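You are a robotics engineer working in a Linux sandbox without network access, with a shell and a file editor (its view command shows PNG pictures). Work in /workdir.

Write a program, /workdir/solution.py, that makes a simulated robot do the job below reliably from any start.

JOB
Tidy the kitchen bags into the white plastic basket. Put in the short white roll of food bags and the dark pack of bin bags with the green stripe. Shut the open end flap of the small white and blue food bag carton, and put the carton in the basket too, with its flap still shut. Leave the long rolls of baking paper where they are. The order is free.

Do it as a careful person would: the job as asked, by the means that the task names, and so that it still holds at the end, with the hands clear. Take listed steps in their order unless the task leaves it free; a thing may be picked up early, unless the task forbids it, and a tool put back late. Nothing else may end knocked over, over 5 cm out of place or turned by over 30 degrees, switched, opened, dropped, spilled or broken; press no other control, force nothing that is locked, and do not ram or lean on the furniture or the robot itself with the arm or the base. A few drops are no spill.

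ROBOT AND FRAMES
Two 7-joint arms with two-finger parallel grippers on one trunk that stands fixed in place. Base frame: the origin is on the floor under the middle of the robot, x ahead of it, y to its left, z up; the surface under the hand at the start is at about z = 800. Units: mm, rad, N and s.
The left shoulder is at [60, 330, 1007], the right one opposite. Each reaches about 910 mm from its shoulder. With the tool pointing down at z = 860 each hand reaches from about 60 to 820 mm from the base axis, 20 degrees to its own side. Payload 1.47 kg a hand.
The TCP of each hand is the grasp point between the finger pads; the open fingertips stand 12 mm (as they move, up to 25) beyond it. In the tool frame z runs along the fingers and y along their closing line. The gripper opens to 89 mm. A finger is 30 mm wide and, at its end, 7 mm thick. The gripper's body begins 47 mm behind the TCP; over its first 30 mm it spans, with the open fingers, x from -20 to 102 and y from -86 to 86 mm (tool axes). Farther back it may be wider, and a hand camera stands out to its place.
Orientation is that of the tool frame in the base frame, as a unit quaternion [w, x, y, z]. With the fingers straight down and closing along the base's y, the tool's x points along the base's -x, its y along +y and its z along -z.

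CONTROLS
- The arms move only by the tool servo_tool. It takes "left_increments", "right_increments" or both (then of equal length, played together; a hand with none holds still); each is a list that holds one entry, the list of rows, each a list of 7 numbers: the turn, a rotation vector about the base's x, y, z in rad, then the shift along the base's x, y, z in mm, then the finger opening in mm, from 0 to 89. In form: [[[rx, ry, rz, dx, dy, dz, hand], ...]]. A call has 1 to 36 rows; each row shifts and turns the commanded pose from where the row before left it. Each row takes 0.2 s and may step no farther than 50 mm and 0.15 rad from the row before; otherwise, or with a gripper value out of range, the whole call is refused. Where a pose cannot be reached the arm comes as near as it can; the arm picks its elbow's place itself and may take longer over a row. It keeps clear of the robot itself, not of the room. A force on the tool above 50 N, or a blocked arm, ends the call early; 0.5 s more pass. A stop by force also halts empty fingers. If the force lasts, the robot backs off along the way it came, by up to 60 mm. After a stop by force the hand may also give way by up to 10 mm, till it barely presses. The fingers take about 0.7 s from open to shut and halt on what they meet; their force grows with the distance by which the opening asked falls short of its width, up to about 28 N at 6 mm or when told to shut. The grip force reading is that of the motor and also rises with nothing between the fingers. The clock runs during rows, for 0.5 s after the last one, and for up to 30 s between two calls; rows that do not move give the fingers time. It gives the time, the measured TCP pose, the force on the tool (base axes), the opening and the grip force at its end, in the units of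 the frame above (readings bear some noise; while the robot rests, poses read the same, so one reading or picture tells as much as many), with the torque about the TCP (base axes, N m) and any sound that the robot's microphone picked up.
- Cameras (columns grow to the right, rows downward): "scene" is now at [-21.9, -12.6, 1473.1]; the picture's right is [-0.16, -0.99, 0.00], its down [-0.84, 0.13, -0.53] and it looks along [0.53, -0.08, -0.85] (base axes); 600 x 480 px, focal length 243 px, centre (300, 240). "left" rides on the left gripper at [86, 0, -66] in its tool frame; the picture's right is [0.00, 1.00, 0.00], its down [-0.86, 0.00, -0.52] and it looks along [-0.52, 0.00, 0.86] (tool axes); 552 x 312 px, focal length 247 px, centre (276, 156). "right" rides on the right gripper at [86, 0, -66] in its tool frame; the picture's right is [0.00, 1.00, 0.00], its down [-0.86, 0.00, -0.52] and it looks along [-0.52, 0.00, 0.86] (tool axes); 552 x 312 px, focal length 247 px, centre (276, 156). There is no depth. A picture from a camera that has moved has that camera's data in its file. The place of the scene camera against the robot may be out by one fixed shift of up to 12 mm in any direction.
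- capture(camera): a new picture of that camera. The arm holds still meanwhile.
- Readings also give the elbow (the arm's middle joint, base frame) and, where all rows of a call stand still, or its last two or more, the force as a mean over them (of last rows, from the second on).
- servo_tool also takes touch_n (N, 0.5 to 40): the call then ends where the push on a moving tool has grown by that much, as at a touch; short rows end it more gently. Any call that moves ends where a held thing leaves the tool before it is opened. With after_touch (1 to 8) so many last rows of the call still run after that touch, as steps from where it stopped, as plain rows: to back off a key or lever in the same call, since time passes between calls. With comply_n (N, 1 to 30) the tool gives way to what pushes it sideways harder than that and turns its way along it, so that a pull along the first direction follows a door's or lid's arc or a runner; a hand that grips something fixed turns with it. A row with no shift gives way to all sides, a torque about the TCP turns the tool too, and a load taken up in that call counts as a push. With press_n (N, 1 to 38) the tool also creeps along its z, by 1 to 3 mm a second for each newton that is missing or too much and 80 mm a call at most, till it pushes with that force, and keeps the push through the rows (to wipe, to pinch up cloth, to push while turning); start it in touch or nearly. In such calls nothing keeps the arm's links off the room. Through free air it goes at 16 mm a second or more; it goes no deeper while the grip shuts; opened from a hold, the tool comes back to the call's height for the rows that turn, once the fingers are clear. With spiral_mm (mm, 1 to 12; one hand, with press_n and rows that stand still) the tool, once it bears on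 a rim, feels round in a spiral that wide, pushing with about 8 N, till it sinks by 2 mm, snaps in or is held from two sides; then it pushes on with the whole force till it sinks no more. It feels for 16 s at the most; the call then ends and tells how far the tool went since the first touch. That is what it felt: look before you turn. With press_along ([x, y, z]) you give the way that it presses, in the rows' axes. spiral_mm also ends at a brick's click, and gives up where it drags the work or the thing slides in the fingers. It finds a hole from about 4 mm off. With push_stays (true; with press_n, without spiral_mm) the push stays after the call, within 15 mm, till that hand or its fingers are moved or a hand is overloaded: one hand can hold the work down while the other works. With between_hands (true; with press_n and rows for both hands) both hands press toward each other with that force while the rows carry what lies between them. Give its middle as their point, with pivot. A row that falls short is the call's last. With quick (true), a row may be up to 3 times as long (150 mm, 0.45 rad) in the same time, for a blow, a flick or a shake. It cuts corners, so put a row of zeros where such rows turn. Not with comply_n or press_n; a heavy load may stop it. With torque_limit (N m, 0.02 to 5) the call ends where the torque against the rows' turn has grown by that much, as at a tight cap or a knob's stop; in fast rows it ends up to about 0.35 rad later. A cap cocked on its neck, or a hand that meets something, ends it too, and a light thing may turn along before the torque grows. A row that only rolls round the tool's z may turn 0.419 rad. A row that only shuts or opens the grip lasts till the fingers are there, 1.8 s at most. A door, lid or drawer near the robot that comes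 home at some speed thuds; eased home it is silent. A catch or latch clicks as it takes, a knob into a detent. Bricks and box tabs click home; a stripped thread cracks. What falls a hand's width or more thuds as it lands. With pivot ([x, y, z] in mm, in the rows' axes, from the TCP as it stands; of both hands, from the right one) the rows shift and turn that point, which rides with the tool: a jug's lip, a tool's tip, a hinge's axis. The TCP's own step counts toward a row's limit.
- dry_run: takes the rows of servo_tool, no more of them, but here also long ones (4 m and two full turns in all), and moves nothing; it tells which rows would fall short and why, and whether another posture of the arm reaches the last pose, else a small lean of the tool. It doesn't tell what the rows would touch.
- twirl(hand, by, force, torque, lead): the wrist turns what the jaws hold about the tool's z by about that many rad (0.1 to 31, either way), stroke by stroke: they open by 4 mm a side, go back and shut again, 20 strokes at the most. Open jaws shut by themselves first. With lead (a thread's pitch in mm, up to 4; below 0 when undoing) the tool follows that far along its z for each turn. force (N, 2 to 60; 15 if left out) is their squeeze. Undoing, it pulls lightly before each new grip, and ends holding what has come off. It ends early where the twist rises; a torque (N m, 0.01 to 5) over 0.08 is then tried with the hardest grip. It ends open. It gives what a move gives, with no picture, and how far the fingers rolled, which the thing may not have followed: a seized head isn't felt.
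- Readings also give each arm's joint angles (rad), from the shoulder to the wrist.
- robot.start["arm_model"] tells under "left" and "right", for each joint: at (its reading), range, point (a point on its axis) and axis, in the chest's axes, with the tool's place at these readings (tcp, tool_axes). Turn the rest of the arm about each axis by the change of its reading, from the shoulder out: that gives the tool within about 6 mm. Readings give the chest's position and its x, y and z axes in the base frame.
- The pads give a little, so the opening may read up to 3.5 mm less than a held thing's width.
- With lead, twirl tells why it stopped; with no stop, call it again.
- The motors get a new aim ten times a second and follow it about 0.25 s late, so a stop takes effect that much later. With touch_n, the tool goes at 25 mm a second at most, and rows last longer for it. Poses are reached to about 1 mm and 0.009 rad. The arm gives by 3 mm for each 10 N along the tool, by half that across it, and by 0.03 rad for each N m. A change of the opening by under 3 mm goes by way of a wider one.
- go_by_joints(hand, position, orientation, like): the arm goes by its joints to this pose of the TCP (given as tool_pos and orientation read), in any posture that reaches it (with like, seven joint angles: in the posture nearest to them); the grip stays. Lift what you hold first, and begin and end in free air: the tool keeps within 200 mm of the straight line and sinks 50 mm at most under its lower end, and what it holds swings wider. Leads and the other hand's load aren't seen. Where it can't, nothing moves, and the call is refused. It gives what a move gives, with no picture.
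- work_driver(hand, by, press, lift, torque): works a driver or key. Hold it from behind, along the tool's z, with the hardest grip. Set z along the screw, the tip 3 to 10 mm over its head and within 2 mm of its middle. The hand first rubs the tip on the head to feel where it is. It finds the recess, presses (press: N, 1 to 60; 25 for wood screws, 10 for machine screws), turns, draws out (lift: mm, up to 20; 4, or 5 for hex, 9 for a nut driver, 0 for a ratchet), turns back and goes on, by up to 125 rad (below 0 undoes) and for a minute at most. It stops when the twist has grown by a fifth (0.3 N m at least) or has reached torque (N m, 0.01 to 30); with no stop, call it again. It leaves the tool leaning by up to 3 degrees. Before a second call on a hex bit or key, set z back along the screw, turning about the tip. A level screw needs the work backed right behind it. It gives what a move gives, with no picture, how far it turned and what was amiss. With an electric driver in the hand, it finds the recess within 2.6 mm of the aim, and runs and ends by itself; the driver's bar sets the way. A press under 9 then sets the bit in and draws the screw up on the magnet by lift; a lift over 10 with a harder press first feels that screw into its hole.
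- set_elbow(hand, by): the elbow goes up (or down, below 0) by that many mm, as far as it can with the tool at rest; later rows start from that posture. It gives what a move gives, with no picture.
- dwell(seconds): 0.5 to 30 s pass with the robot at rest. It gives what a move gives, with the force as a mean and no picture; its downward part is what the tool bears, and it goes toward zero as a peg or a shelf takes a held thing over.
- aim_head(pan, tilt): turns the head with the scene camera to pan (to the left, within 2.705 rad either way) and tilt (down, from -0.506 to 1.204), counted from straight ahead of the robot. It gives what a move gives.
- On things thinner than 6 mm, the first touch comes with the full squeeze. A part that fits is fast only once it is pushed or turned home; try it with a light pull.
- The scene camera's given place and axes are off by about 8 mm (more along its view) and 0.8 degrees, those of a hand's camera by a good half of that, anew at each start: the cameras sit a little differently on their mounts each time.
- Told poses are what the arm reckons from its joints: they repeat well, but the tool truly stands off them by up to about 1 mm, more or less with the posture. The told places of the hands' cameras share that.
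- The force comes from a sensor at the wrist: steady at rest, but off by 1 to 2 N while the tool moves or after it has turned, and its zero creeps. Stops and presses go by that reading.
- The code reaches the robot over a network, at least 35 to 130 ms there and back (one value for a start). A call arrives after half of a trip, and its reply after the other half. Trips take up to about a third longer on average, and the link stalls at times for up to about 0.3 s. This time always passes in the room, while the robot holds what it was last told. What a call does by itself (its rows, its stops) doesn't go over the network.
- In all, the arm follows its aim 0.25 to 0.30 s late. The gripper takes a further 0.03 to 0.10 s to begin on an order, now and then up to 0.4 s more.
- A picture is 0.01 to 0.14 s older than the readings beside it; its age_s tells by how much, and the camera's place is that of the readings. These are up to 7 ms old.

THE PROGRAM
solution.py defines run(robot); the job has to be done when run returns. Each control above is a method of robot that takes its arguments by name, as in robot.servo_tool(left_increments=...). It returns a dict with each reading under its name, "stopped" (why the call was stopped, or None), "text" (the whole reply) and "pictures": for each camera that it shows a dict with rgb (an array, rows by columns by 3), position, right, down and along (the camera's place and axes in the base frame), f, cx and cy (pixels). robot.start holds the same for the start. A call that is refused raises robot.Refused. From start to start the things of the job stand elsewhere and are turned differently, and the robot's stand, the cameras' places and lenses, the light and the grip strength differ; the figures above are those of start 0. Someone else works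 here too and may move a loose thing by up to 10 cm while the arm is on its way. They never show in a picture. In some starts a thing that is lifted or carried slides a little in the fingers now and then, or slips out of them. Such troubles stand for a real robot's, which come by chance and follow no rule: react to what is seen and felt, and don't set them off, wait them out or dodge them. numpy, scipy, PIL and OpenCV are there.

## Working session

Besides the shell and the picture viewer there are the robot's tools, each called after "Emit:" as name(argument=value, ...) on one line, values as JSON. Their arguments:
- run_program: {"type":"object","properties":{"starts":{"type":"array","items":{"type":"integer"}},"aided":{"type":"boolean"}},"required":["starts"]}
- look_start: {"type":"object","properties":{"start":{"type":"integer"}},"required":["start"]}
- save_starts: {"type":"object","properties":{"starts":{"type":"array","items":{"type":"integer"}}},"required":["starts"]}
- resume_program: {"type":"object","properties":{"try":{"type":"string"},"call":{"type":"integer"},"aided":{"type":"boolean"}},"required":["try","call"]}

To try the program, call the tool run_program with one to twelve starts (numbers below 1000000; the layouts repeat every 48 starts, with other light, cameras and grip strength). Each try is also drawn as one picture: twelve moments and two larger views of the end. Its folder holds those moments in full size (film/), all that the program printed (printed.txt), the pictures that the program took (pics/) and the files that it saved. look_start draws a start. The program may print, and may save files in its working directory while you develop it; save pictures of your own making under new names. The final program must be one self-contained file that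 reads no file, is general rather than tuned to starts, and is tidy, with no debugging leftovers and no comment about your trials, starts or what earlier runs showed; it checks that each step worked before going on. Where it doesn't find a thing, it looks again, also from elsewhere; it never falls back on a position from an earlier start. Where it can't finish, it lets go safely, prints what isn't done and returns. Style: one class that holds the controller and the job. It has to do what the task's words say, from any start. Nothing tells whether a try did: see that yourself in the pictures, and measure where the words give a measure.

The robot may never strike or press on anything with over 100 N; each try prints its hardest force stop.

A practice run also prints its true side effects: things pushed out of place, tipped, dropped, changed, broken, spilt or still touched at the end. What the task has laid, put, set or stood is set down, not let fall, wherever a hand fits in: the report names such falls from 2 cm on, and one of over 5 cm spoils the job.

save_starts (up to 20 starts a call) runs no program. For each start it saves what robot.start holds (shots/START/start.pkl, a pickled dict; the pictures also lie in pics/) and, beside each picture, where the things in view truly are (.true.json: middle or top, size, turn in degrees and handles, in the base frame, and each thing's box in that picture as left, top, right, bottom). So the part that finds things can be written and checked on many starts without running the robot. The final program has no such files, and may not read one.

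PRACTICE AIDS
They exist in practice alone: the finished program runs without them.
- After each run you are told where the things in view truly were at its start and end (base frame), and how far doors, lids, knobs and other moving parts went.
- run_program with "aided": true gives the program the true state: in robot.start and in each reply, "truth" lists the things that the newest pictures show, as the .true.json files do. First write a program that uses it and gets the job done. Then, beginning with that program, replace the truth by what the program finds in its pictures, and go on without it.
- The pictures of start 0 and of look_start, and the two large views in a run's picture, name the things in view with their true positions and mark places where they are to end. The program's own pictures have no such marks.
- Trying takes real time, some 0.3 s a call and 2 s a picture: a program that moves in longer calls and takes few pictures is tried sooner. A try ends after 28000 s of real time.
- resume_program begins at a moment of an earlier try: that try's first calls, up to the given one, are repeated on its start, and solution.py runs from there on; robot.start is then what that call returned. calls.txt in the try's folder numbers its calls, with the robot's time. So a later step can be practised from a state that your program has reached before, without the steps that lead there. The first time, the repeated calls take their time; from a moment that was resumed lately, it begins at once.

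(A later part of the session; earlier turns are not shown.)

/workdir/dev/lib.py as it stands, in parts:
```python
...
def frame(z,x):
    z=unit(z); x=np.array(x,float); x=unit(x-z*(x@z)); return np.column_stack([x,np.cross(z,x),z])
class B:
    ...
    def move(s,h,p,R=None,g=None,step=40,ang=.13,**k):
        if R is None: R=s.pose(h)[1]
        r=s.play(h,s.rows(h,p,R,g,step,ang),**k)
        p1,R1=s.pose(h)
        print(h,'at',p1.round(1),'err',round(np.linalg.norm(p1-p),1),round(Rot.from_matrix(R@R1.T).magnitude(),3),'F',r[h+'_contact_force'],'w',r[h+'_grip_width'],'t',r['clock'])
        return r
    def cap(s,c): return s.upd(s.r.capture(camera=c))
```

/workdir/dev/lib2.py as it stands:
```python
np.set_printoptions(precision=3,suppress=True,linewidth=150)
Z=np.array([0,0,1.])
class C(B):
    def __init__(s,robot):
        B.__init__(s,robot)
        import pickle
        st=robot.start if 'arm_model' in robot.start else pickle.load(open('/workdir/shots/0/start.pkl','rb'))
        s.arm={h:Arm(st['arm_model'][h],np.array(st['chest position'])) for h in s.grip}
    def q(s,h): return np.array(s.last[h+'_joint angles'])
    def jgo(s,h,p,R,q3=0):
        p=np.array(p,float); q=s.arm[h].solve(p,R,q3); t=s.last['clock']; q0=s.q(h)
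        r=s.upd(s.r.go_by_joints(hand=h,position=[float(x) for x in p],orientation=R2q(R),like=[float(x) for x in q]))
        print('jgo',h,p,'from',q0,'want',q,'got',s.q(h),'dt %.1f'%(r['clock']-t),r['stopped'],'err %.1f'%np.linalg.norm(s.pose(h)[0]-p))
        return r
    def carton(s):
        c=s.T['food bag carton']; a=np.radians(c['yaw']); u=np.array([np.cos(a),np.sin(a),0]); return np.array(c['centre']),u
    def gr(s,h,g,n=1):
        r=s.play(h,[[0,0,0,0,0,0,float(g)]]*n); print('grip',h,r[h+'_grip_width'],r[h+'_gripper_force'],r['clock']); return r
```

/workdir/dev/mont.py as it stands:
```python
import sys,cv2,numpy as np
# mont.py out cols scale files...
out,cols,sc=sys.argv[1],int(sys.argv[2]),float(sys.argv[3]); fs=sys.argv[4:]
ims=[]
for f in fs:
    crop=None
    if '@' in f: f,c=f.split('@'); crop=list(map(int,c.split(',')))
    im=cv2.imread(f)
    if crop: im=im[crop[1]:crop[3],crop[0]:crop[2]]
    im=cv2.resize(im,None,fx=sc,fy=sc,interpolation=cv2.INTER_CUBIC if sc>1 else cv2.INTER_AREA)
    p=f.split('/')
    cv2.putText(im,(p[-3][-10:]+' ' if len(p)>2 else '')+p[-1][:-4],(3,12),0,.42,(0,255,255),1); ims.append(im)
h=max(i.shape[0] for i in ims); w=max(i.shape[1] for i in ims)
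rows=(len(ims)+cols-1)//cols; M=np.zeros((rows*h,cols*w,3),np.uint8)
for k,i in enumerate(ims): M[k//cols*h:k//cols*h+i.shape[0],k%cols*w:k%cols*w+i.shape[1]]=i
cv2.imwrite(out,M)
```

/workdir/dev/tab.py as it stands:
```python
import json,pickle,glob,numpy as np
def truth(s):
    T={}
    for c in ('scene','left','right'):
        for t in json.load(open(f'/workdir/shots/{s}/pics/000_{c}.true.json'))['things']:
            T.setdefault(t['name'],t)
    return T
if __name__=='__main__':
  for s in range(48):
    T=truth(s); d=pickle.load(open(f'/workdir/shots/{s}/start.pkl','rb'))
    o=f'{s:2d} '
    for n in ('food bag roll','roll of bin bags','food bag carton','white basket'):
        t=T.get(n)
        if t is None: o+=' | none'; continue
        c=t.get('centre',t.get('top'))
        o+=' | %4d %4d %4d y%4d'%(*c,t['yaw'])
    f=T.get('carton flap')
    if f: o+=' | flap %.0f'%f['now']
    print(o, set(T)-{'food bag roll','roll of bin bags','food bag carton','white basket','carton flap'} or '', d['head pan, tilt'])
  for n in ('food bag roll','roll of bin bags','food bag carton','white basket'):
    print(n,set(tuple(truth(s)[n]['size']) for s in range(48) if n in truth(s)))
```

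View /workdir/dev/v.png

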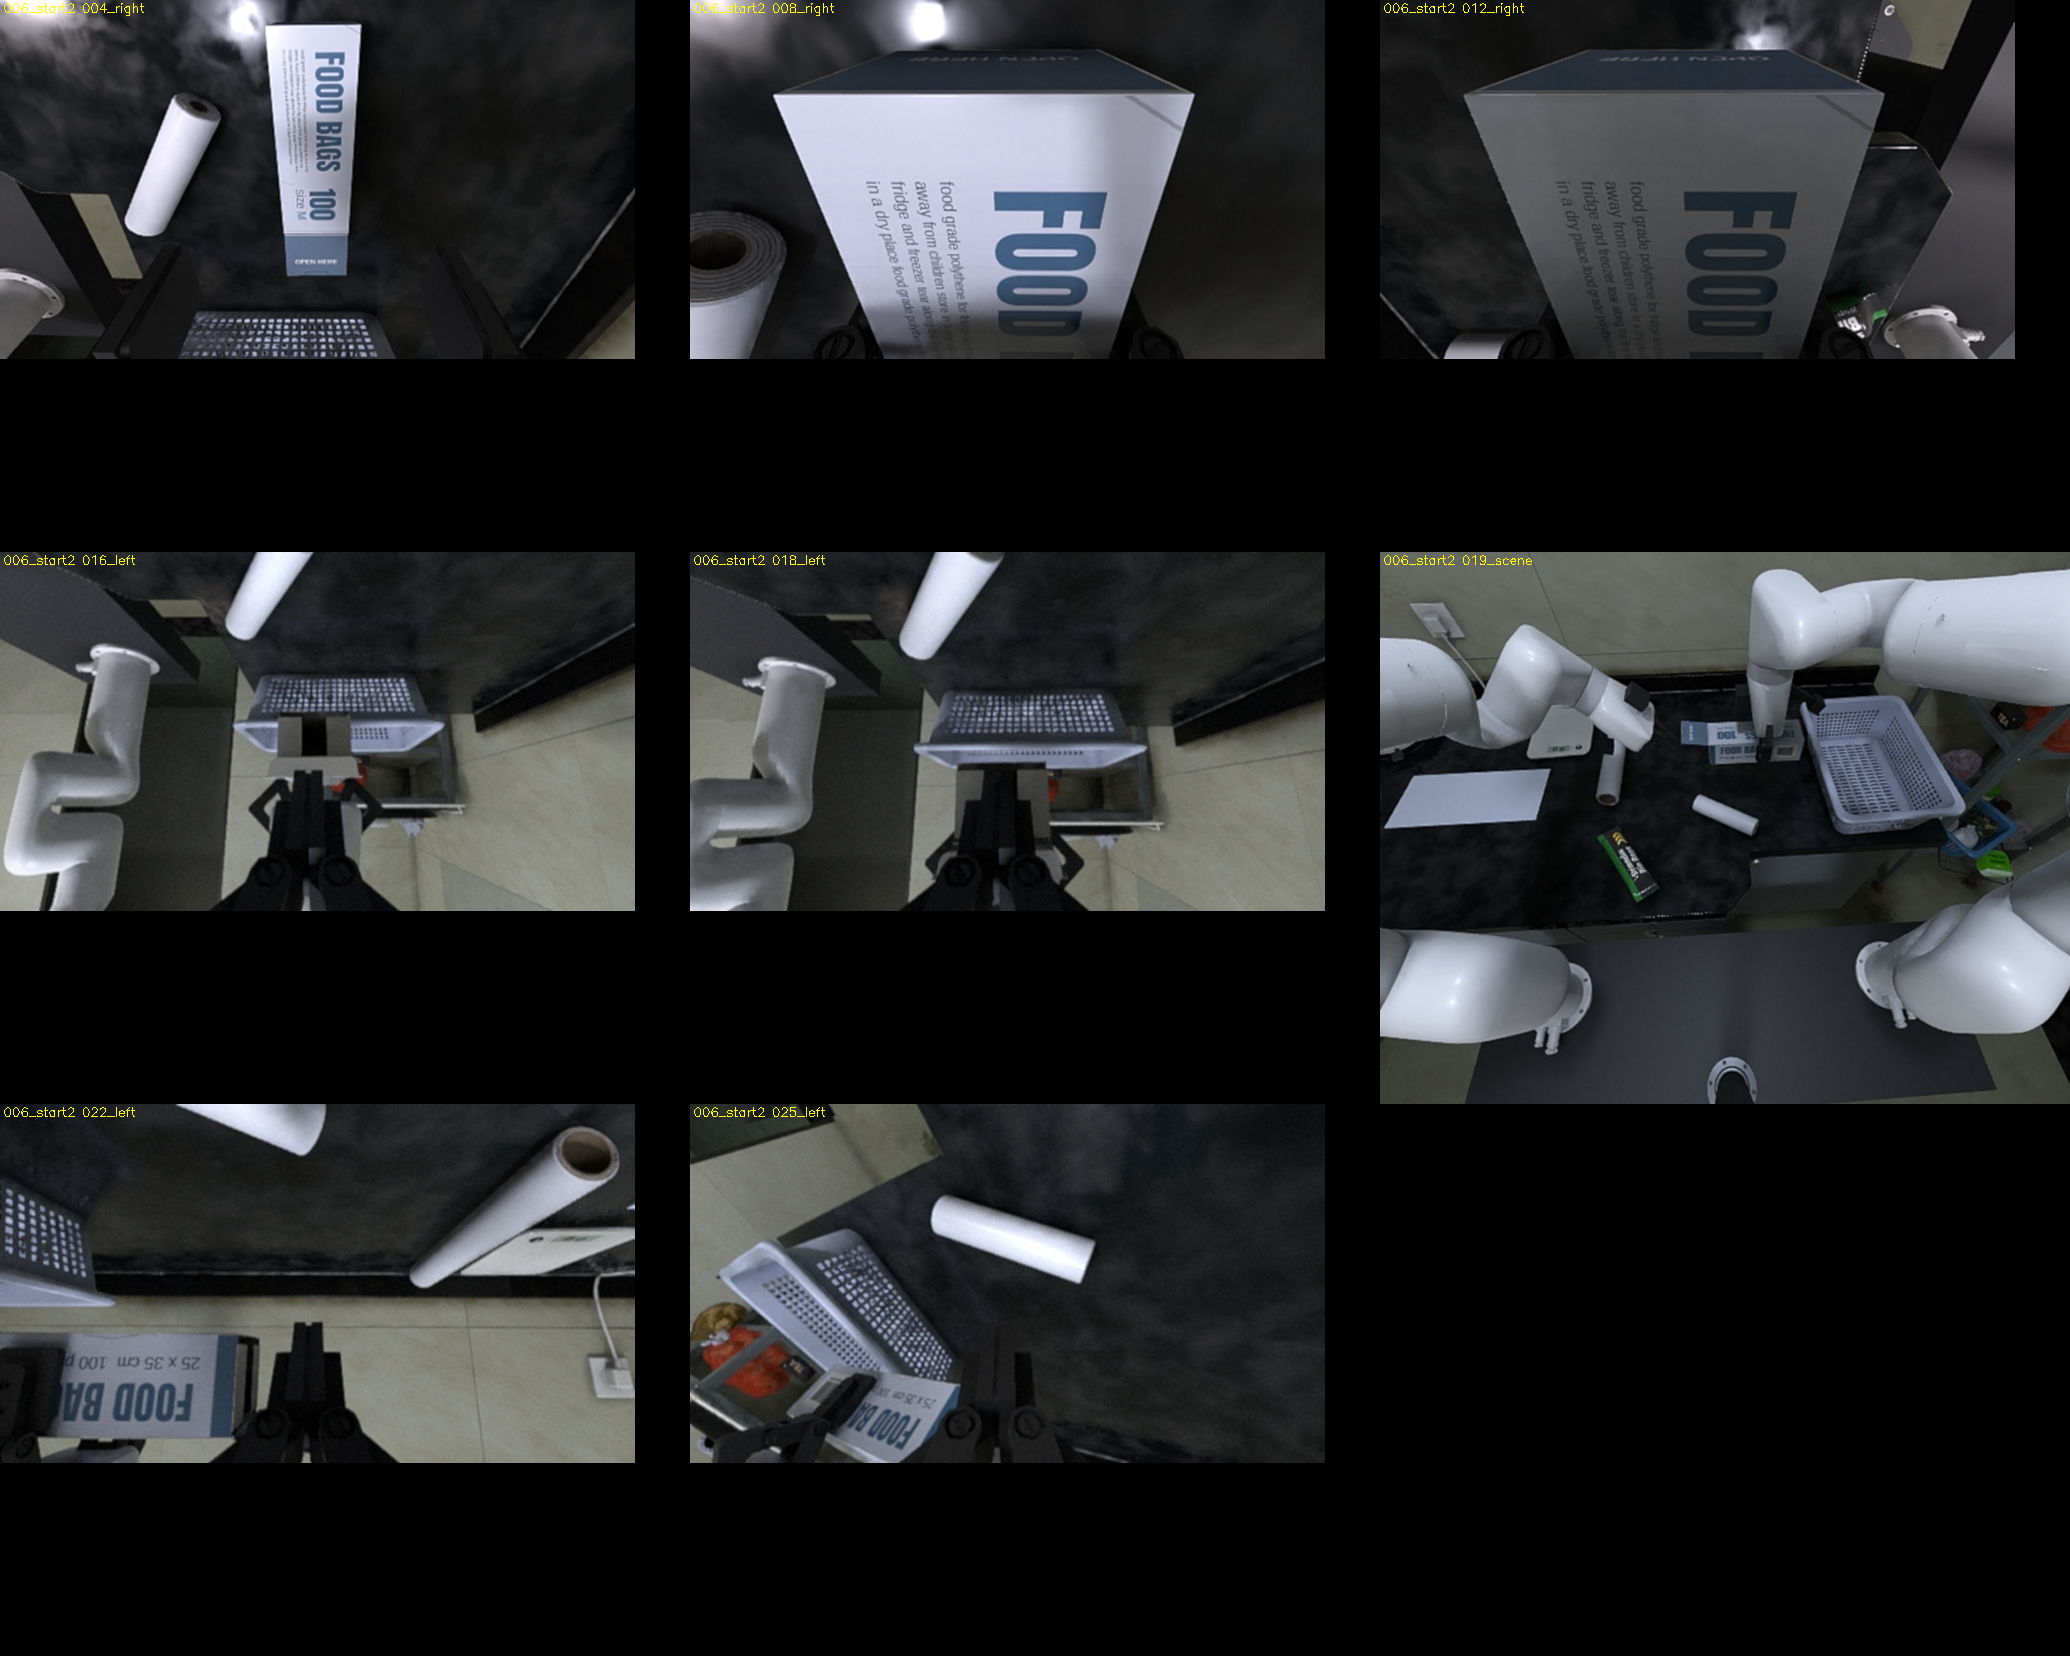

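```bash
cd /workdir; cat runs/006_start2/calls.txt | tr '\n' ';'; cat > dev/e3.py <<'E'
def run(robot):
    b=C(robot)
    U=np.array([0,1.,0]); H=np.array([480,8,1022.])
    R=frame(-U-Z,U-Z); tip=22
    def at(a,r,off):
        a=np.radians(a); d=U*np.sin(a)-Z*np.cos(a); n=U*np.cos(a)+Z*np.sin(a)
        s=15*abs(R[:,0]@n)
        return H+d*r+n*(off+s)-R[:,2]*tip
    b.move('left',at(100,38,40),R)
    f0=np.array(b.last['left_contact_force'])
    for a,off in [(100,5),(85,0),(70,0),(55,0),(40,0),(30,0),(20,0),(15,0),(10,0),(5,0),(0,2),(0,0),(0,-2),(0,-4),(0,-6),(0,5),(0,30)]:
        r=b.move('left',at(a,36 if a>10 else 45,off),R,step=10)
        r2=b.cap('scene') if a in (40,) or off==30 else r
        print('   ',a,off,'flap',b.T['carton flap']['now'],b.T['carton flap']['pivot'],'dF',np.array(r['left_contact_force'])-f0,r['right_contact_force'],[ (k,v) for k,v in r.items() if 'sound' in k or 'hear' in k])
    b.move('left',at(0,36,100),R,g=89); b.cap('left')
    print(robot.dwell(seconds=5)['text'])
    b.cap('scene'); print(b.T['carton flap'])
E
cat dev/kin.py dev/lib.py dev/lib2.py dev/e3.py > solution.py
```

```text
1 4.8 s go_by_joints;2 7.1 s go_by_joints;3 7.2 s capture;4 8.7 s servo_tool;5 10.5 s servo_tool;6 11.3 s servo_tool;7 11.3 s capture;8 13.6 s servo_tool;9 17.9 s go_by_joints;10 18.0 s capture;11 19.4 s servo_tool;12 21.1 s go_by_joints;13 21.1 s capture;14 22.1 s servo_tool;15 22.1 s capture;16 22.2 s capture;17 23.1 s servo_tool;18 27.1 s go_by_joints;19 27.1 s capture;20 32.9 s go_by_joints;21 32.9 s capture;
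```

Emit:
resume_program(try="runs/006_start2", call=12, aided=true)

```text
start 2: the program ran to its end; ended at 44 s after 24 calls; force stops 0; side effects: carton is still touched; picture: runs/007_start2/film.png
truly, at the start (base frame, mm): food bag roll middle [423.0, -22.0, 820.0], turned 58.0 degrees; white basket top [522.0, -380.0, 804.0], turned -178.0 degrees; carton flap middle [574.0, -99.0, 857.0], turned to 99.2 degrees (shut 0.0, open 170.0); food bag carton middle [569.0, 22.0, 826.0], turned -88.0 degrees; roll of bin bags middle [312.0, 202.0, 826.0], turned 33.0 degrees; white basket middle [522.0, -380.0, 857.0], turned -178.0 degrees; front dust tab middle [552.0, -70.0, 827.0], turned to 0.0 degrees (shut 0.0, open 150.0)
truly, at the end (base frame, mm): food bag roll middle [423.0, -22.0, 820.0], turned 58.0 degrees; white basket top [522.0, -380.0, 804.0], turned -178.0 degrees; carton flap middle [480.0, 8.0, 994.0], turned to -0.0 degrees (shut 0.0, open 170.0); food bag carton middle [480.0, -85.0, 996.0], turned 90.0 degrees; roll of bin bags middle [312.0, 202.0, 826.0], turned 33.0 degrees; unwrapped baking paper roll middle [665.0, 265.0, 825.0], turned 0.0 degrees; white basket middle [522.0, -380.0, 857.0], turned -178.0 degrees; kitchen scale middle [760.0, 430.0, 809.0], turned -87.0 degrees
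truly, parts that move: carton flap turns from 0 (shut) to 170 (open) degrees: 99.2 at the start, -0 to 99.2 on the way, -0 at the end; front dust tab turns from 0 (shut) to 150 (open) degrees: 0 at the start, 0 to 0 on the way, -0 at the end; top drawer slides from 0 (shut) to 595 (open) mm: 0 at the start, 0 to 0 on the way, 0 at the end; kitchen scale tare button slides from 0 (shut) to 2 (open) mm: -0 at the start, -0 to -0 on the way, -0 at the end; second drawer slides from 0 (shut) to 595 (open) mm: 0 at the start, 0 to 0 on the way, 0 at the end
.4 995. ] err 0.7 0.005 F [-2.3, -1.1, 2.8] w 0.0 t 30.7
    10 0 flap 0.1 [480.0, 8.0, 1022.0] dF [ 0.2  0.1 -0.2] [-0.1, 0.4, -0.2] []
left at [480.7  37.5 993.7] err 0.8 0.004 F [-2.5, -0.9, 3.3] w 0.0 t 31.4
    5 0 flap -0.0 [480.0, 8.0, 1022.0] dF [0.  0.3 0.3] [-0.2, 0.1, 0.1] []
left at [480.   36.8 993. ] err 0.8 0.003 F [-1.2, 1.1, 3.5] w 0.0 t 32.2
    0 2 flap -0.0 [480.0, 7.0, 1022.0] dF [1.3 2.3 0.5] [-1.5, -1.8, -0.4] []
left at [480.9  35.3 992.3] err 1.5 0.007 F [-1.9, 3.0, 3.3] w 0.0 t 33.0
    0 0 flap -0.0 [480.0, 6.0, 1021.0] dF [0.6 4.2 0.3] [-1.1, -3.9, -0.8] []
left at [480.2  34.2 992.2] err 2.1 0.006 F [-0.8, 5.4, 2.9] w 0.0 t 33.7
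    0 -2 flap -0.0 [480.0, 5.0, 1021.0] dF [ 1.7  6.6 -0.1] [-2.2, -6.1, -0.4] []
left at [481.5  31.8 992.5] err 2.2 0.006 F [-1.2, 8.1, 3.1] w 0.0 t 34.5
    0 -4 flap -0.0 [481.0, 3.0, 1021.0] dF [1.3 9.3 0.1] [-2.0, -9.4, 0.1] []
left at [480.9  30.6 992.6] err 2.6 0.009 F [0.0, 11.3, 2.8] w 0.0 t 35.4
    0 -6 flap -0.0 [481.0, 2.0, 1021.0] dF [ 2.5 12.5 -0.2] [-2.9, -12.1, 0.6] []
left at [478.6  34.9 993.2] err 4.5 0.006 F [0.8, 5.1, 3.4] w 0.0 t 36.1
    0 5 flap -0.0 [479.0, 6.0, 1022.0] dF [3.3 6.3 0.4] [-3.9, -5.8, 0.4] []
left at [477.2  60.3 992.3] err 4.8 0.014 F [-2.4, -1.1, 2.9] w 0.0 t 37.3
    0 30 flap 0.0 [480.0, 8.0, 1022.0] dF [ 0.1  0.1 -0.1] [-0.5, 0.5, -0.6] []
left at [ 480.4  134.2 1001.7] err 0.4 0.007 F [-2.4, -1.6, 3.0] w 88.8 t 38.3
clock: 43.9
left_tool_pos: [480.6, 133.8, 1001.9]
left_orientation: [0.267, 0.653, 0.655, -0.272]
left_contact_force: [-2.4, -1.5, 2.9]
left_mean force: [-2.42, -1.48, 2.9]
left_wrist_torque: [0.48, -0.25, 0.25]
left_grip_width: 88.8
left_gripper_force: 0.0
left_joint angles: [0.087, -0.115, 0.024, 2.225, 0.89, 1.131, 1.243]
left_elbow: [78.1, 327.0, 1303.9]
right_tool_pos: [480.1, -99.7, 999.3]
right_orientation: [-0.001, -0.707, 0.707, 0.001]
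right_contact_force: [-0.5, 0.3, -0.2]
right_mean force: [-0.51, 0.34, -0.38]
right_wrist_torque: [-0.07, -0.12, 0.03]
right_grip_width: 61.2
right_gripper_force: 22.2
right_joint angles: [0.618, 0.014, -0.119, 1.93, 0.003, 1.199, 2.068]
right_elbow: [110.0, -302.0, 1298.9]
chest position: [0.1, -0.1, 1006.9]
chest axes: [[1.0, 0.0, 0.0], [0.0, 1.0, 0.0], [0.0, 0.0, 1.0]]
head pan, tilt: [-0.061, 1.03]
{'name': 'carton flap', 'centre': [480.0, 8.0, 994.0], 'handles': [[480.0, 9.0, 976.0]], 'moves': 'turns', 'axis': [1.0, 0.0, -0.01], 'pivot': [480.0, 8.0, 1022.0], 'now': -0.0, 'shut_open': [0.0, 170.0]}
```

```bash
cd /workdir; P=runs/007_start2/pics; head -22 runs/007_start2/printed.txt; ls $P/*.png; python3 dev/mont.py dev/v.png 2 2.2 $(ls $P/*scene.png | tail -3 | sed 's/$/@180,80,420,220/') $(ls $P/*left.png | tail -1)@156,80,396,240
```

```text
left at [ 480.    52.3 1095.4] err 0.5 0.009 F [-2.5, -1.2, 3.0] w 0.0 t 22.2
left at [ 480.7   55.8 1061.5] err 1.0 0.006 F [-2.8, -1.2, 3.2] w 0.0 t 23.6
    100 5 flap 98.7 [480.0, 8.0, 1022.0] dF [-0.3  0.   0.2] [-0.3, 0.4, -0.2] []
left at [ 479.2   60.2 1044.4] err 0.9 0.009 F [-2.6, -1.2, 3.1] w 0.0 t 24.5
    85 0 flap 79.8 [480.0, 8.0, 1022.0] dF [-0.1  0.   0.1] [-0.6, 0.3, -0.5] []
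left at [ 480.2   59.8 1031. ] err 0.4 0.006 F [-2.5, -1.3, 3.0] w 0.0 t 25.5
    70 0 flap 64.4 [480.0, 8.0, 1022.0] dF [ 0.  -0.1  0. ] [-0.5, 0.3, -0.3] []
left at [ 480.4   54.9 1018.6] err 0.7 0.007 F [-2.7, -1.2, 3.2] w 0.0 t 26.4
    55 0 flap 48.6 [480.0, 8.0, 1022.0] dF [-0.2  0.   0.2] [-0.6, 0.3, -0.2] []
left at [ 479.6   46.6 1011.2] err 1.2 0.005 F [-2.3, -1.2, 3.2] w 0.0 t 27.4
    40 0 flap 25.5 [480.0, 8.0, 1022.0] dF [0.2 0.  0.2] [-0.5, 0.3, 0.0] []
left at [ 480.2   45.7 1007.9] err 0.9 0.005 F [-2.1, -1.5, 3.4] w 0.0 t 28.2
    30 0 flap 19.9 [480.0, 8.0, 1022.0] dF [ 0.4 -0.3  0.4] [-0.6, 0.3, 0.1] []
left at [ 480.2   41.7 1005.6] err 0.4 0.009 F [-2.2, -1.3, 3.2] w 0.0 t 29.0
    20 0 flap 0.1 [480.0, 8.0, 1022.0] dF [ 0.3 -0.1  0.2] [-0.6, 0.2, -0.3] [('heard', 'click')]
left at [ 480.    39.7 1004.8] err 0.4 0.005 F [-2.9, -1.3, 2.9] w 0.0 t 29.7
    15 0 flap 0.1 [480.0, 8.0, 1022.0] dF [-0.4 -0.1 -0.1] [-0.5, 0.4, -0.2] []
left at [479.6  40.4 995. ] err 0.7 0.005 F [-2.3, -1.1, 2.8] w 0.0 t 30.7
    10 0 flap 0.1 [480.0, 8.0, 1022.0] dF [ 0.2  0.1 -0.2] [-0.1, 0.4, -0.2] []
left at [480.7  37.5 993.7] err 0.8 0.004 F [-2.5, -0.9, 3.3] w 0.0 t 31.4
    5 0 flap -0.0 [480.0, 8.0, 1022.0] dF [0.  0.3 0.3] [-0.2, 0.1, 0.1] []
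left at [480.   36.8 993. ] err 0.8 0.003 F [-1.2, 1.1, 3.5] w 0.0 t 32.2
runs/007_start2/pics/024_scene.png
runs/007_start2/pics/038_scene.png
runs/007_start2/pics/040_left.png
runs/007_start2/pics/043_scene.png
```

View /workdir/dev/v.png

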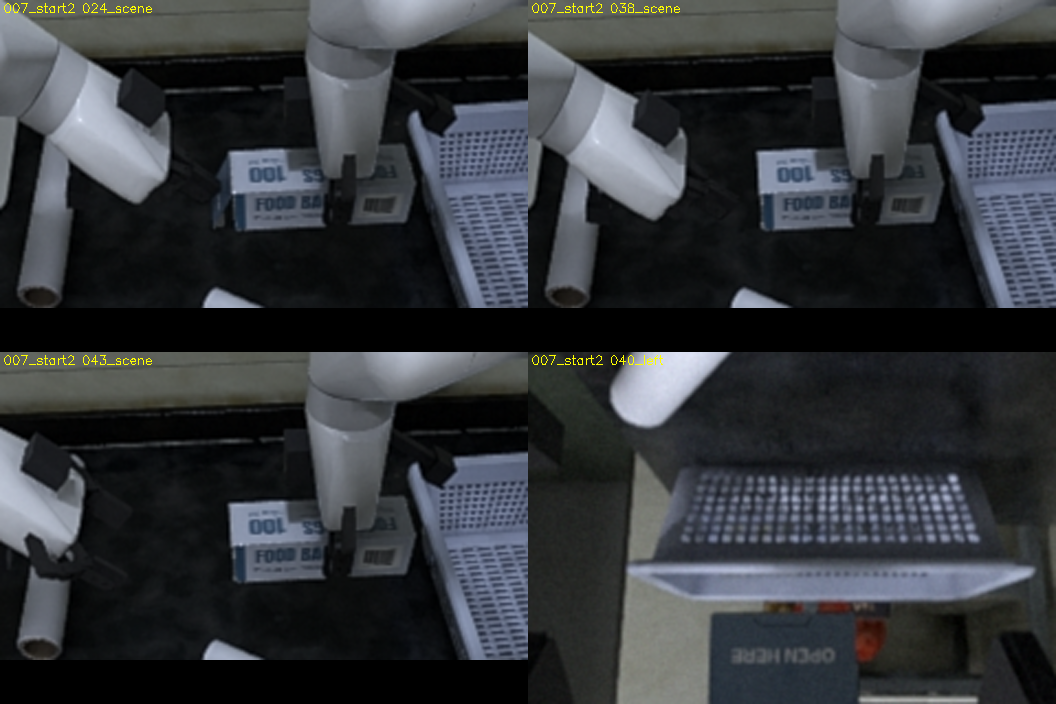

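```bash
cd /workdir; python3 - <<'E'
import cv2,numpy as np,sys,pickle
sys.path.insert(0,'dev')
from tab import truth
tiles=[]
for s in range(48):
    d=pickle.load(open(f'shots/{s}/start.pkl','rb')); T=truth(s)
    p=d['pictures']['right']
    t=cv2.resize(p['rgb'][:,:400,::-1],(160,125),interpolation=cv2.INTER_AREA).copy()
    cv2.putText(t,str(s),(2,14),0,.5,(0,255,255),1); tiles.append(t)
cv2.imwrite('dev/v.png',np.vstack([np.hstack(tiles[i*8:i*8+8]) for i in range(6)]))
E
```

```text
(no output)
```

View /workdir/dev/v.png

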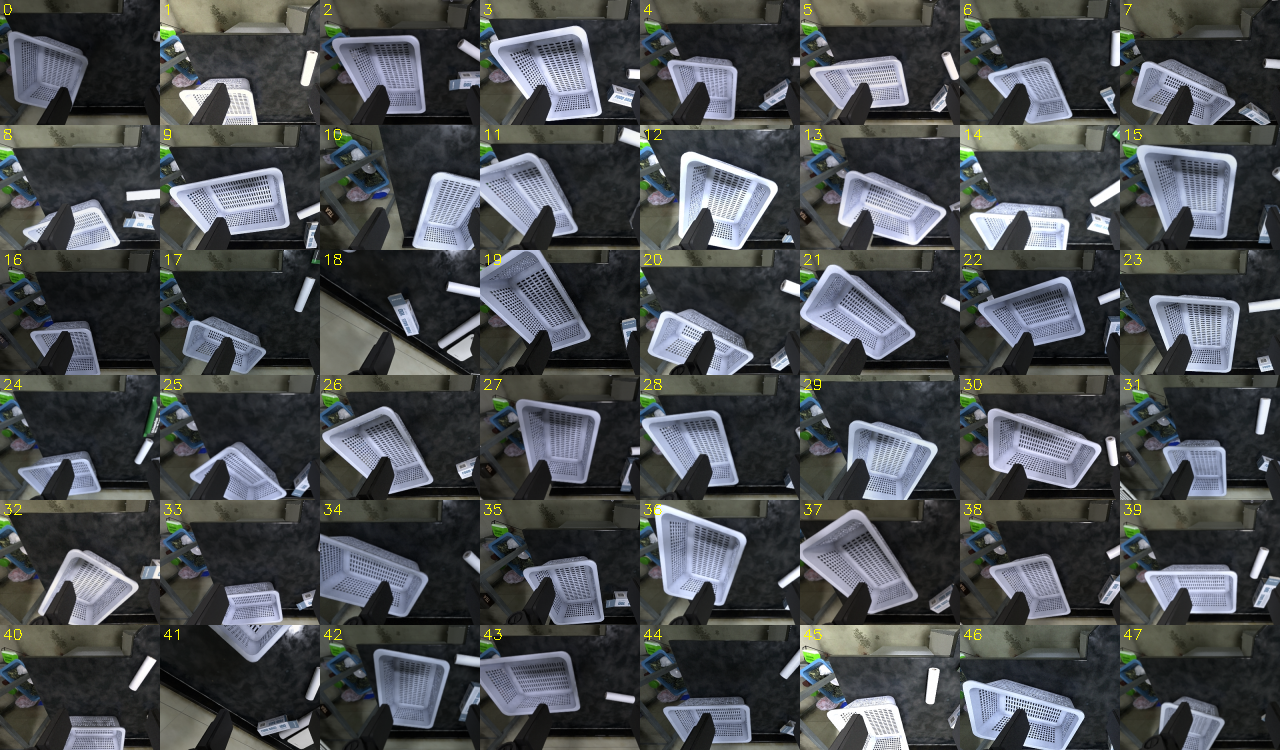

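```bash
cd /workdir; cat > dev/e4.py <<'E'
def run(robot):
    import pickle,io,contextlib
    b=C(robot); out=[]
    with contextlib.redirect_stdout(io.StringIO()):
      for h,sg in(('left',1),('right',-1)):
        a=np.radians(65)*sg; d=np.array([np.cos(a),np.sin(a),0])
        b.jgo(h,np.array([60,330*sg,1200])+d*270,frame(-Z,d))
      for pan in (robot.start['head pan, tilt'][0],-.75,.75):
        robot.aim_head(pan=pan,tilt=.95); out.append(b.cap('scene'))
      out.append(b.cap('left')); out.append(b.cap('right'))
    pickle.dump(dict(T=b.T,pan=robot.start['head pan, tilt'],pics=[list(o['pictures'].items())[0] for o in out]),open('survey.pkl','wb'))
E
cat dev/kin.py dev/lib.py dev/lib2.py dev/e4.py > solution.py
```

```text
(no output)
```

Emit:
run_program(starts=[10,18,41,17,40,12,1,3], aided=true)

```text
start 10: the program ran to its end; ended at 13 s after 10 calls; force stops 0; side effects: none; picture: runs/008_start10/film.png
truly, at the start (base frame, mm): food bag roll middle [397.0, 468.0, 820.0], turned -76.0 degrees; white basket top [624.0, 156.0, 804.0], turned -14.0 degrees; carton flap middle [828.0, 440.0, 857.0], turned to 99.2 degrees (shut 0.0, open 170.0); food bag carton middle [715.0, 482.0, 826.0], turned -20.0 degrees; roll of bin bags middle [250.0, 492.0, 826.0], turned 49.0 degrees; white basket middle [624.0, 156.0, 857.0], turned -14.0 degrees
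truly, at the end (base frame, mm): food bag roll middle [397.0, 468.0, 820.0], turned -76.0 degrees; white basket top [624.0, 156.0, 804.0], turned -14.0 degrees; carton flap middle [828.0, 440.0, 857.0], turned to 99.2 degrees (shut 0.0, open 170.0); food bag carton middle [715.0, 482.0, 826.0], turned -20.0 degrees; roll of bin bags middle [250.0, 492.0, 826.0], turned 49.0 degrees; yellow ginger bag middle [406.0, -602.0, 890.0]
truly, parts that move: carton flap turns from 0 (shut) to 170 (open) degrees: 99.2 at the start, 99.2 to 99.2 on the way, 99.2 at the end

start 18: the program ran to its end; ended at 12 s after 10 calls; force stops 0; side effects: none; picture: runs/008_start18/film.png
truly, at the start (base frame, mm): food bag roll middle [447.0, -378.0, 820.0], turned -102.0 degrees; carton flap middle [480.0, -675.0, 857.0], turned to 99.2 degrees (shut 0.0, open 170.0); food bag carton middle [598.0, -647.0, 826.0], turned -166.0 degrees; roll of bin bags middle [425.0, -105.0, 826.0], turned -62.0 degrees; front dust tab middle [504.0, -648.0, 827.0], turned to 0.0 degrees (shut 0.0, open 150.0)
truly, at the end (base frame, mm): food bag roll middle [447.0, -378.0, 820.0], turned -102.0 degrees; white basket top [87.0, -702.0, 804.0], turned -53.0 degrees; roll of bin bags middle [425.0, -105.0, 826.0], turned -62.0 degrees; white basket middle [87.0, -702.0, 857.0], turned -53.0 degrees
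truly, parts that move: carton flap turns from 0 (shut) to 170 (open) degrees: 99.2 at the start, 99.2 to 99.2 on the way, 99.2 at the end; front dust tab turns from 0 (shut) to 150 (open) degrees: 0 at the start, 0 to 0 on the way, 0 at the end

start 41: the program ran to its end; ended at 12 s after 10 calls; force stops 0; side effects: none; picture: runs/008_start41/film.png
truly, at the start (base frame, mm): food bag roll middle [475.0, -281.0, 820.0], turned 173.0 degrees; carton flap middle [709.0, -357.0, 857.0], turned to 99.2 degrees (shut 0.0, open 170.0); food bag carton middle [756.0, -469.0, 826.0], turned 113.0 degrees; roll of bin bags middle [340.0, -149.0, 826.0], turned 25.0 degrees; white basket middle [120.0, -585.0, 857.0], turned 45.0 degrees
truly, at the end (base frame, mm): food bag roll middle [475.0, -281.0, 820.0], turned 173.0 degrees; white basket top [120.0, -585.0, 804.0], turned 45.0 degrees; carton flap middle [709.0, -357.0, 857.0], turned to 99.2 degrees (shut 0.0, open 170.0); roll of bin bags middle [340.0, -149.0, 826.0], turned 25.0 degrees; white basket middle [120.0, -585.0, 857.0], turned 45.0 degrees
truly, parts that move: carton flap turns from 0 (shut) to 170 (open) degrees: 99.2 at the start, 99.2 to 99.2 on the way, 99.2 at the end

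start 17: the program ran to its end; ended at 12 s after 10 calls; force stops 0; side effects: none; picture: runs/008_start17/film.png
truly, at the start (base frame, mm): food bag roll middle [431.0, -14.0, 820.0], turned -12.0 degrees; carton flap middle [579.0, 245.0, 857.0], turned to 99.2 degrees (shut 0.0, open 170.0); food bag carton middle [696.0, 213.0, 826.0], turned 165.0 degrees; roll of bin bags middle [284.0, 89.0, 826.0], turned -98.0 degrees; rear dust tab middle [603.0, 217.0, 827.0], turned to 0.0 degrees (shut 0.0, open 150.0)
truly, at the end (base frame, mm): food bag roll middle [431.0, -14.0, 820.0], turned -12.0 degrees; carton flap middle [579.0, 245.0, 857.0], turned to 99.2 degrees (shut 0.0, open 170.0); food bag carton middle [696.0, 213.0, 826.0], turned 165.0 degrees; roll of bin bags middle [284.0, 89.0, 826.0], turned -98.0 degrees
truly, parts that move: carton flap turns from 0 (shut) to 170 (open) degrees: 99.2 at the start, 99.2 to 99.2 on the way, 99.2 at the end; rear dust tab turns from 0 (shut) to 150 (open) degrees: 0 at the start, 0 to 0 on the way, 0 at the end

start 40: the program ran to its end; ended at 13 s after 10 calls; force stops 0; side effects: none; picture: runs/008_start40/film.png
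truly, at the start (base frame, mm): food bag roll middle [450.0, -23.0, 820.0], turned -24.0 degrees; carton flap middle [689.0, 73.0, 857.0], turned to 99.2 degrees (shut 0.0, open 170.0); food bag carton middle [787.0, 144.0, 826.0], turned -144.0 degrees; roll of bin bags middle [403.0, 177.0, 826.0], turned 85.0 degrees; front dust tab middle [701.0, 108.0, 827.0], turned to 0.0 degrees (shut 0.0, open 150.0)
truly, at the end (base frame, mm): food bag roll middle [450.0, -23.0, 820.0], turned -24.0 degrees; carton flap middle [689.0, 73.0, 857.0], turned to 99.2 degrees (shut 0.0, open 170.0); food bag carton middle [787.0, 144.0, 826.0], turned -144.0 degrees; roll of bin bags middle [403.0, 177.0, 826.0], turned 85.0 degrees
truly, parts that move: carton flap turns from 0 (shut) to 170 (open) degrees: 99.2 at the start, 99.2 to 99.2 on the way, 99.2 at the end; front dust tab turns from 0 (shut) to 150 (open) degrees: 0 at the start, 0 to 0 on the way, 0 at the end

start 12: the program ran to its end; ended at 13 s after 10 calls; force stops 0; side effects: none; picture: runs/008_start12/film.png
truly, at the start (base frame, mm): food bag roll middle [469.0, 91.0, 820.0], turned -174.0 degrees; white basket top [599.0, -316.0, 804.0], turned 158.0 degrees; carton flap middle [827.0, -8.0, 857.0], turned to 99.2 degrees (shut 0.0, open 170.0); food bag carton middle [856.0, 109.0, 826.0], turned -104.0 degrees; roll of bin bags middle [276.0, 396.0, 826.0], turned -33.0 degrees; white basket middle [599.0, -316.0, 857.0], turned 158.0 degrees
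truly, at the end (base frame, mm): food bag roll middle [469.0, 91.0, 820.0], turned -174.0 degrees; white basket top [599.0, -316.0, 804.0], turned 158.0 degrees; carton flap middle [827.0, -8.0, 857.0], turned to 99.2 degrees (shut 0.0, open 170.0); food bag carton middle [856.0, 109.0, 826.0], turned -104.0 degrees; roll of bin bags middle [276.0, 396.0, 826.0], turned -33.0 degrees
truly, parts that move: carton flap turns from 0 (shut) to 170 (open) degrees: 99.2 at the start, 99.2 to 99.2 on the way, 99.2 at the end

start 1: the program ran to its end; ended at 13 s after 10 calls; force stops 0; side effects: none; picture: runs/008_start1/film.png
truly, at the start (base frame, mm): food bag roll middle [521.0, 11.0, 820.0], turned 180.0 degrees; white basket top [746.0, -354.0, 804.0], turned 2.0 degrees; carton flap middle [704.0, 273.0, 857.0], turned to 99.2 degrees (shut 0.0, open 170.0); food bag carton middle [767.0, 170.0, 826.0], turned 121.0 degrees; roll of bin bags middle [428.0, 326.0, 826.0], turned 115.0 degrees
truly, at the end (base frame, mm): food bag roll middle [521.0, 11.0, 820.0], turned 180.0 degrees; white basket top [746.0, -354.0, 804.0], turned 2.0 degrees; carton flap middle [704.0, 273.0, 857.0], turned to 99.2 degrees (shut 0.0, open 170.0); food bag carton middle [767.0, 170.0, 826.0], turned 121.0 degrees; roll of bin bags middle [428.0, 326.0, 826.0], turned 115.0 degrees
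truly, parts that move: carton flap turns from 0 (shut) to 170 (open) degrees: 99.2 at the start, 99.2 to 99.2 on the way, 99.2 at the end

start 3: the program ran to its end; ended at 13 s after 10 calls; force stops 0; side effects: none; picture: runs/008_start3/film.png
truly, at the start (base frame, mm): food bag roll middle [550.0, 97.0, 820.0], turned -94.0 degrees; white basket top [541.0, -262.0, 804.0], turned -170.0 degrees; carton flap middle [733.0, 151.0, 857.0], turned to 99.2 degrees (shut 0.0, open 170.0); food bag carton middle [690.0, 38.0, 826.0], turned 69.0 degrees; roll of bin bags middle [269.0, 362.0, 826.0], turned 176.0 degrees; white basket middle [541.0, -262.0, 857.0], turned -170.0 degrees; unwrapped baking paper roll middle [665.0, 368.0, 825.0], turned 0.0 degrees
truly, at the end (base frame, mm): food bag roll middle [550.0, 97.0, 820.0], turned -94.0 degrees; white basket top [541.0, -262.0, 804.0], turned -170.0 degrees; carton flap middle [733.0, 151.0, 857.0], turned to 99.2 degrees (shut 0.0, open 170.0); food bag carton middle [690.0, 38.0, 826.0], turned 69.0 degrees; roll of bin bags middle [269.0, 362.0, 826.0], turned 176.0 degrees
truly, parts that move: carton flap turns from 0 (shut) to 170 (open) degrees: 99.2 at the start, 99.2 to 99.2 on the way, 99.2 at the end
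```

```bash
cd /workdir; ls runs/008_start18 runs/008_start18/pics | tr '\n' ' '; python3 - <<'E'
import pickle,cv2,numpy as np
rows=[]
for s,idx in ((18,(0,1,4)),(41,(0,1,4)),(10,(0,2,3)),(40,(0,1,4))):
    d=pickle.load(open(f'runs/008_start{s}/survey.pkl','rb'))
    r=[]
    for i in idx:
        im=d['pics'][i][1]['rgb'][:,:,::-1]
        im=cv2.resize(im,None,fx=.8,fy=.8,interpolation=cv2.INTER_AREA)
        r.append(cv2.copyMakeBorder(im,0,384-im.shape[0],0,480-im.shape[1],0)[:340])
    rows.append(np.hstack(r))
cv2.imwrite('dev/v.png',np.vstack(rows))
E
```

```text
runs/008_start18: calls.txt film film.png pics printed.txt solution.py survey.pkl  runs/008_start18/pics: 000_left.json 000_left.png 000_right.json 000_right.png 000_scene.json 000_scene.png 005_scene.json 005_scene.png 007_scene.json 007_scene.png 009_scene.json 009_scene.png 010_left.json 010_left.png 011_right.json 011_right.png 
```

View /workdir/dev/v.png

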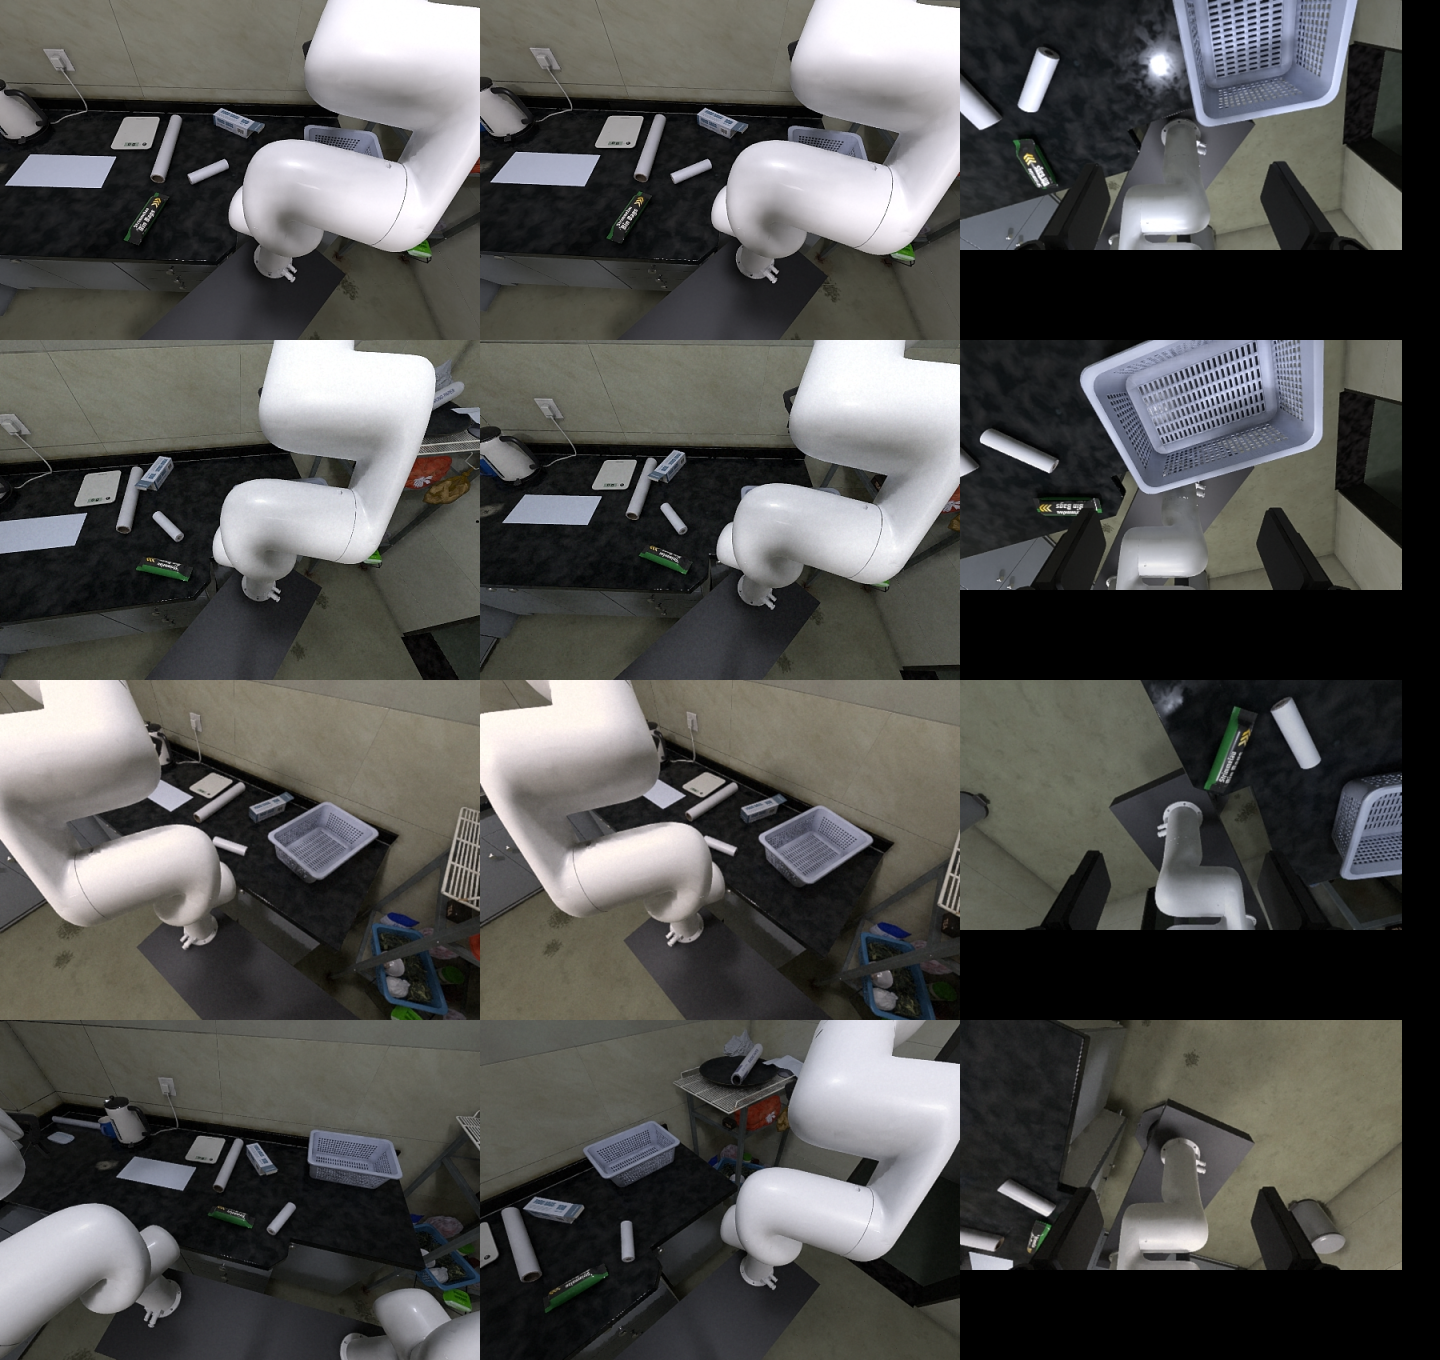

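```bash
cd /workdir; cat > dev/vis.py <<'E'
import numpy as np,cv2
def proj(p,X):
    D=np.asarray(X,float)-p['position']; w=D@p['along']
    return np.stack([p['cx']+p['f']*(D@p['right'])/w,p['cy']+p['f']*(D@p['down'])/w],-1)
def back(p,uv,z):
    uv=np.asarray(uv,float); d=p['along']+(uv[...,:1]-p['cx'])/p['f']*p['right']+(uv[...,1:]-p['cy'])/p['f']*p['down']
    return p['position']+d*((z-p['position'][2])/d[...,2:])
def top(p,z,x0=-100,x1=1150,y0=-1000,y1=1000,res=4,grid=100):
    X,Y=np.meshgrid(np.arange(x1,x0,-res),np.arange(y1,y0,-res),indexing='ij')
    P=np.stack([X,Y,X*0+z],-1); uv=proj(p,P).astype(np.float32); uv[((P-p['position'])@p['along'])<10]=-9
    im=cv2.remap(p['rgb'][:,:,::-1],uv[...,0],uv[...,1],cv2.INTER_LINEAR)
    im=(255*(im/255.)**.7).astype(np.uint8)
    for x in range(int(np.ceil(x0/grid))*grid,x1,grid):
        for y in range(int(np.ceil(y0/grid))*grid,y1,grid): cv2.circle(im,(int((y1-y)/res),int((x1-x)/res)),2 if x%500==0 and y%500==0 else 1,(0,0,255),-1)
    return im
E
python3 - <<'E'
import sys,pickle; sys.path.insert(0,'/workdir/dev')
from vis import *
ims=[]
for s in (3,12,40,10,18,41):
    d=pickle.load(open(f'/workdir/runs/008_start{s}/survey.pkl','rb')); im=top(d['pics'][0][1],800); cv2.putText(im,str(s),(2,14),0,.5,(0,255,255),1); ims.append(im)
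cv2.imwrite('/workdir/dev/v.png',np.vstack([np.hstack(ims[:3]),np.hstack(ims[3:])]))
E
```

```text
(no output)
```

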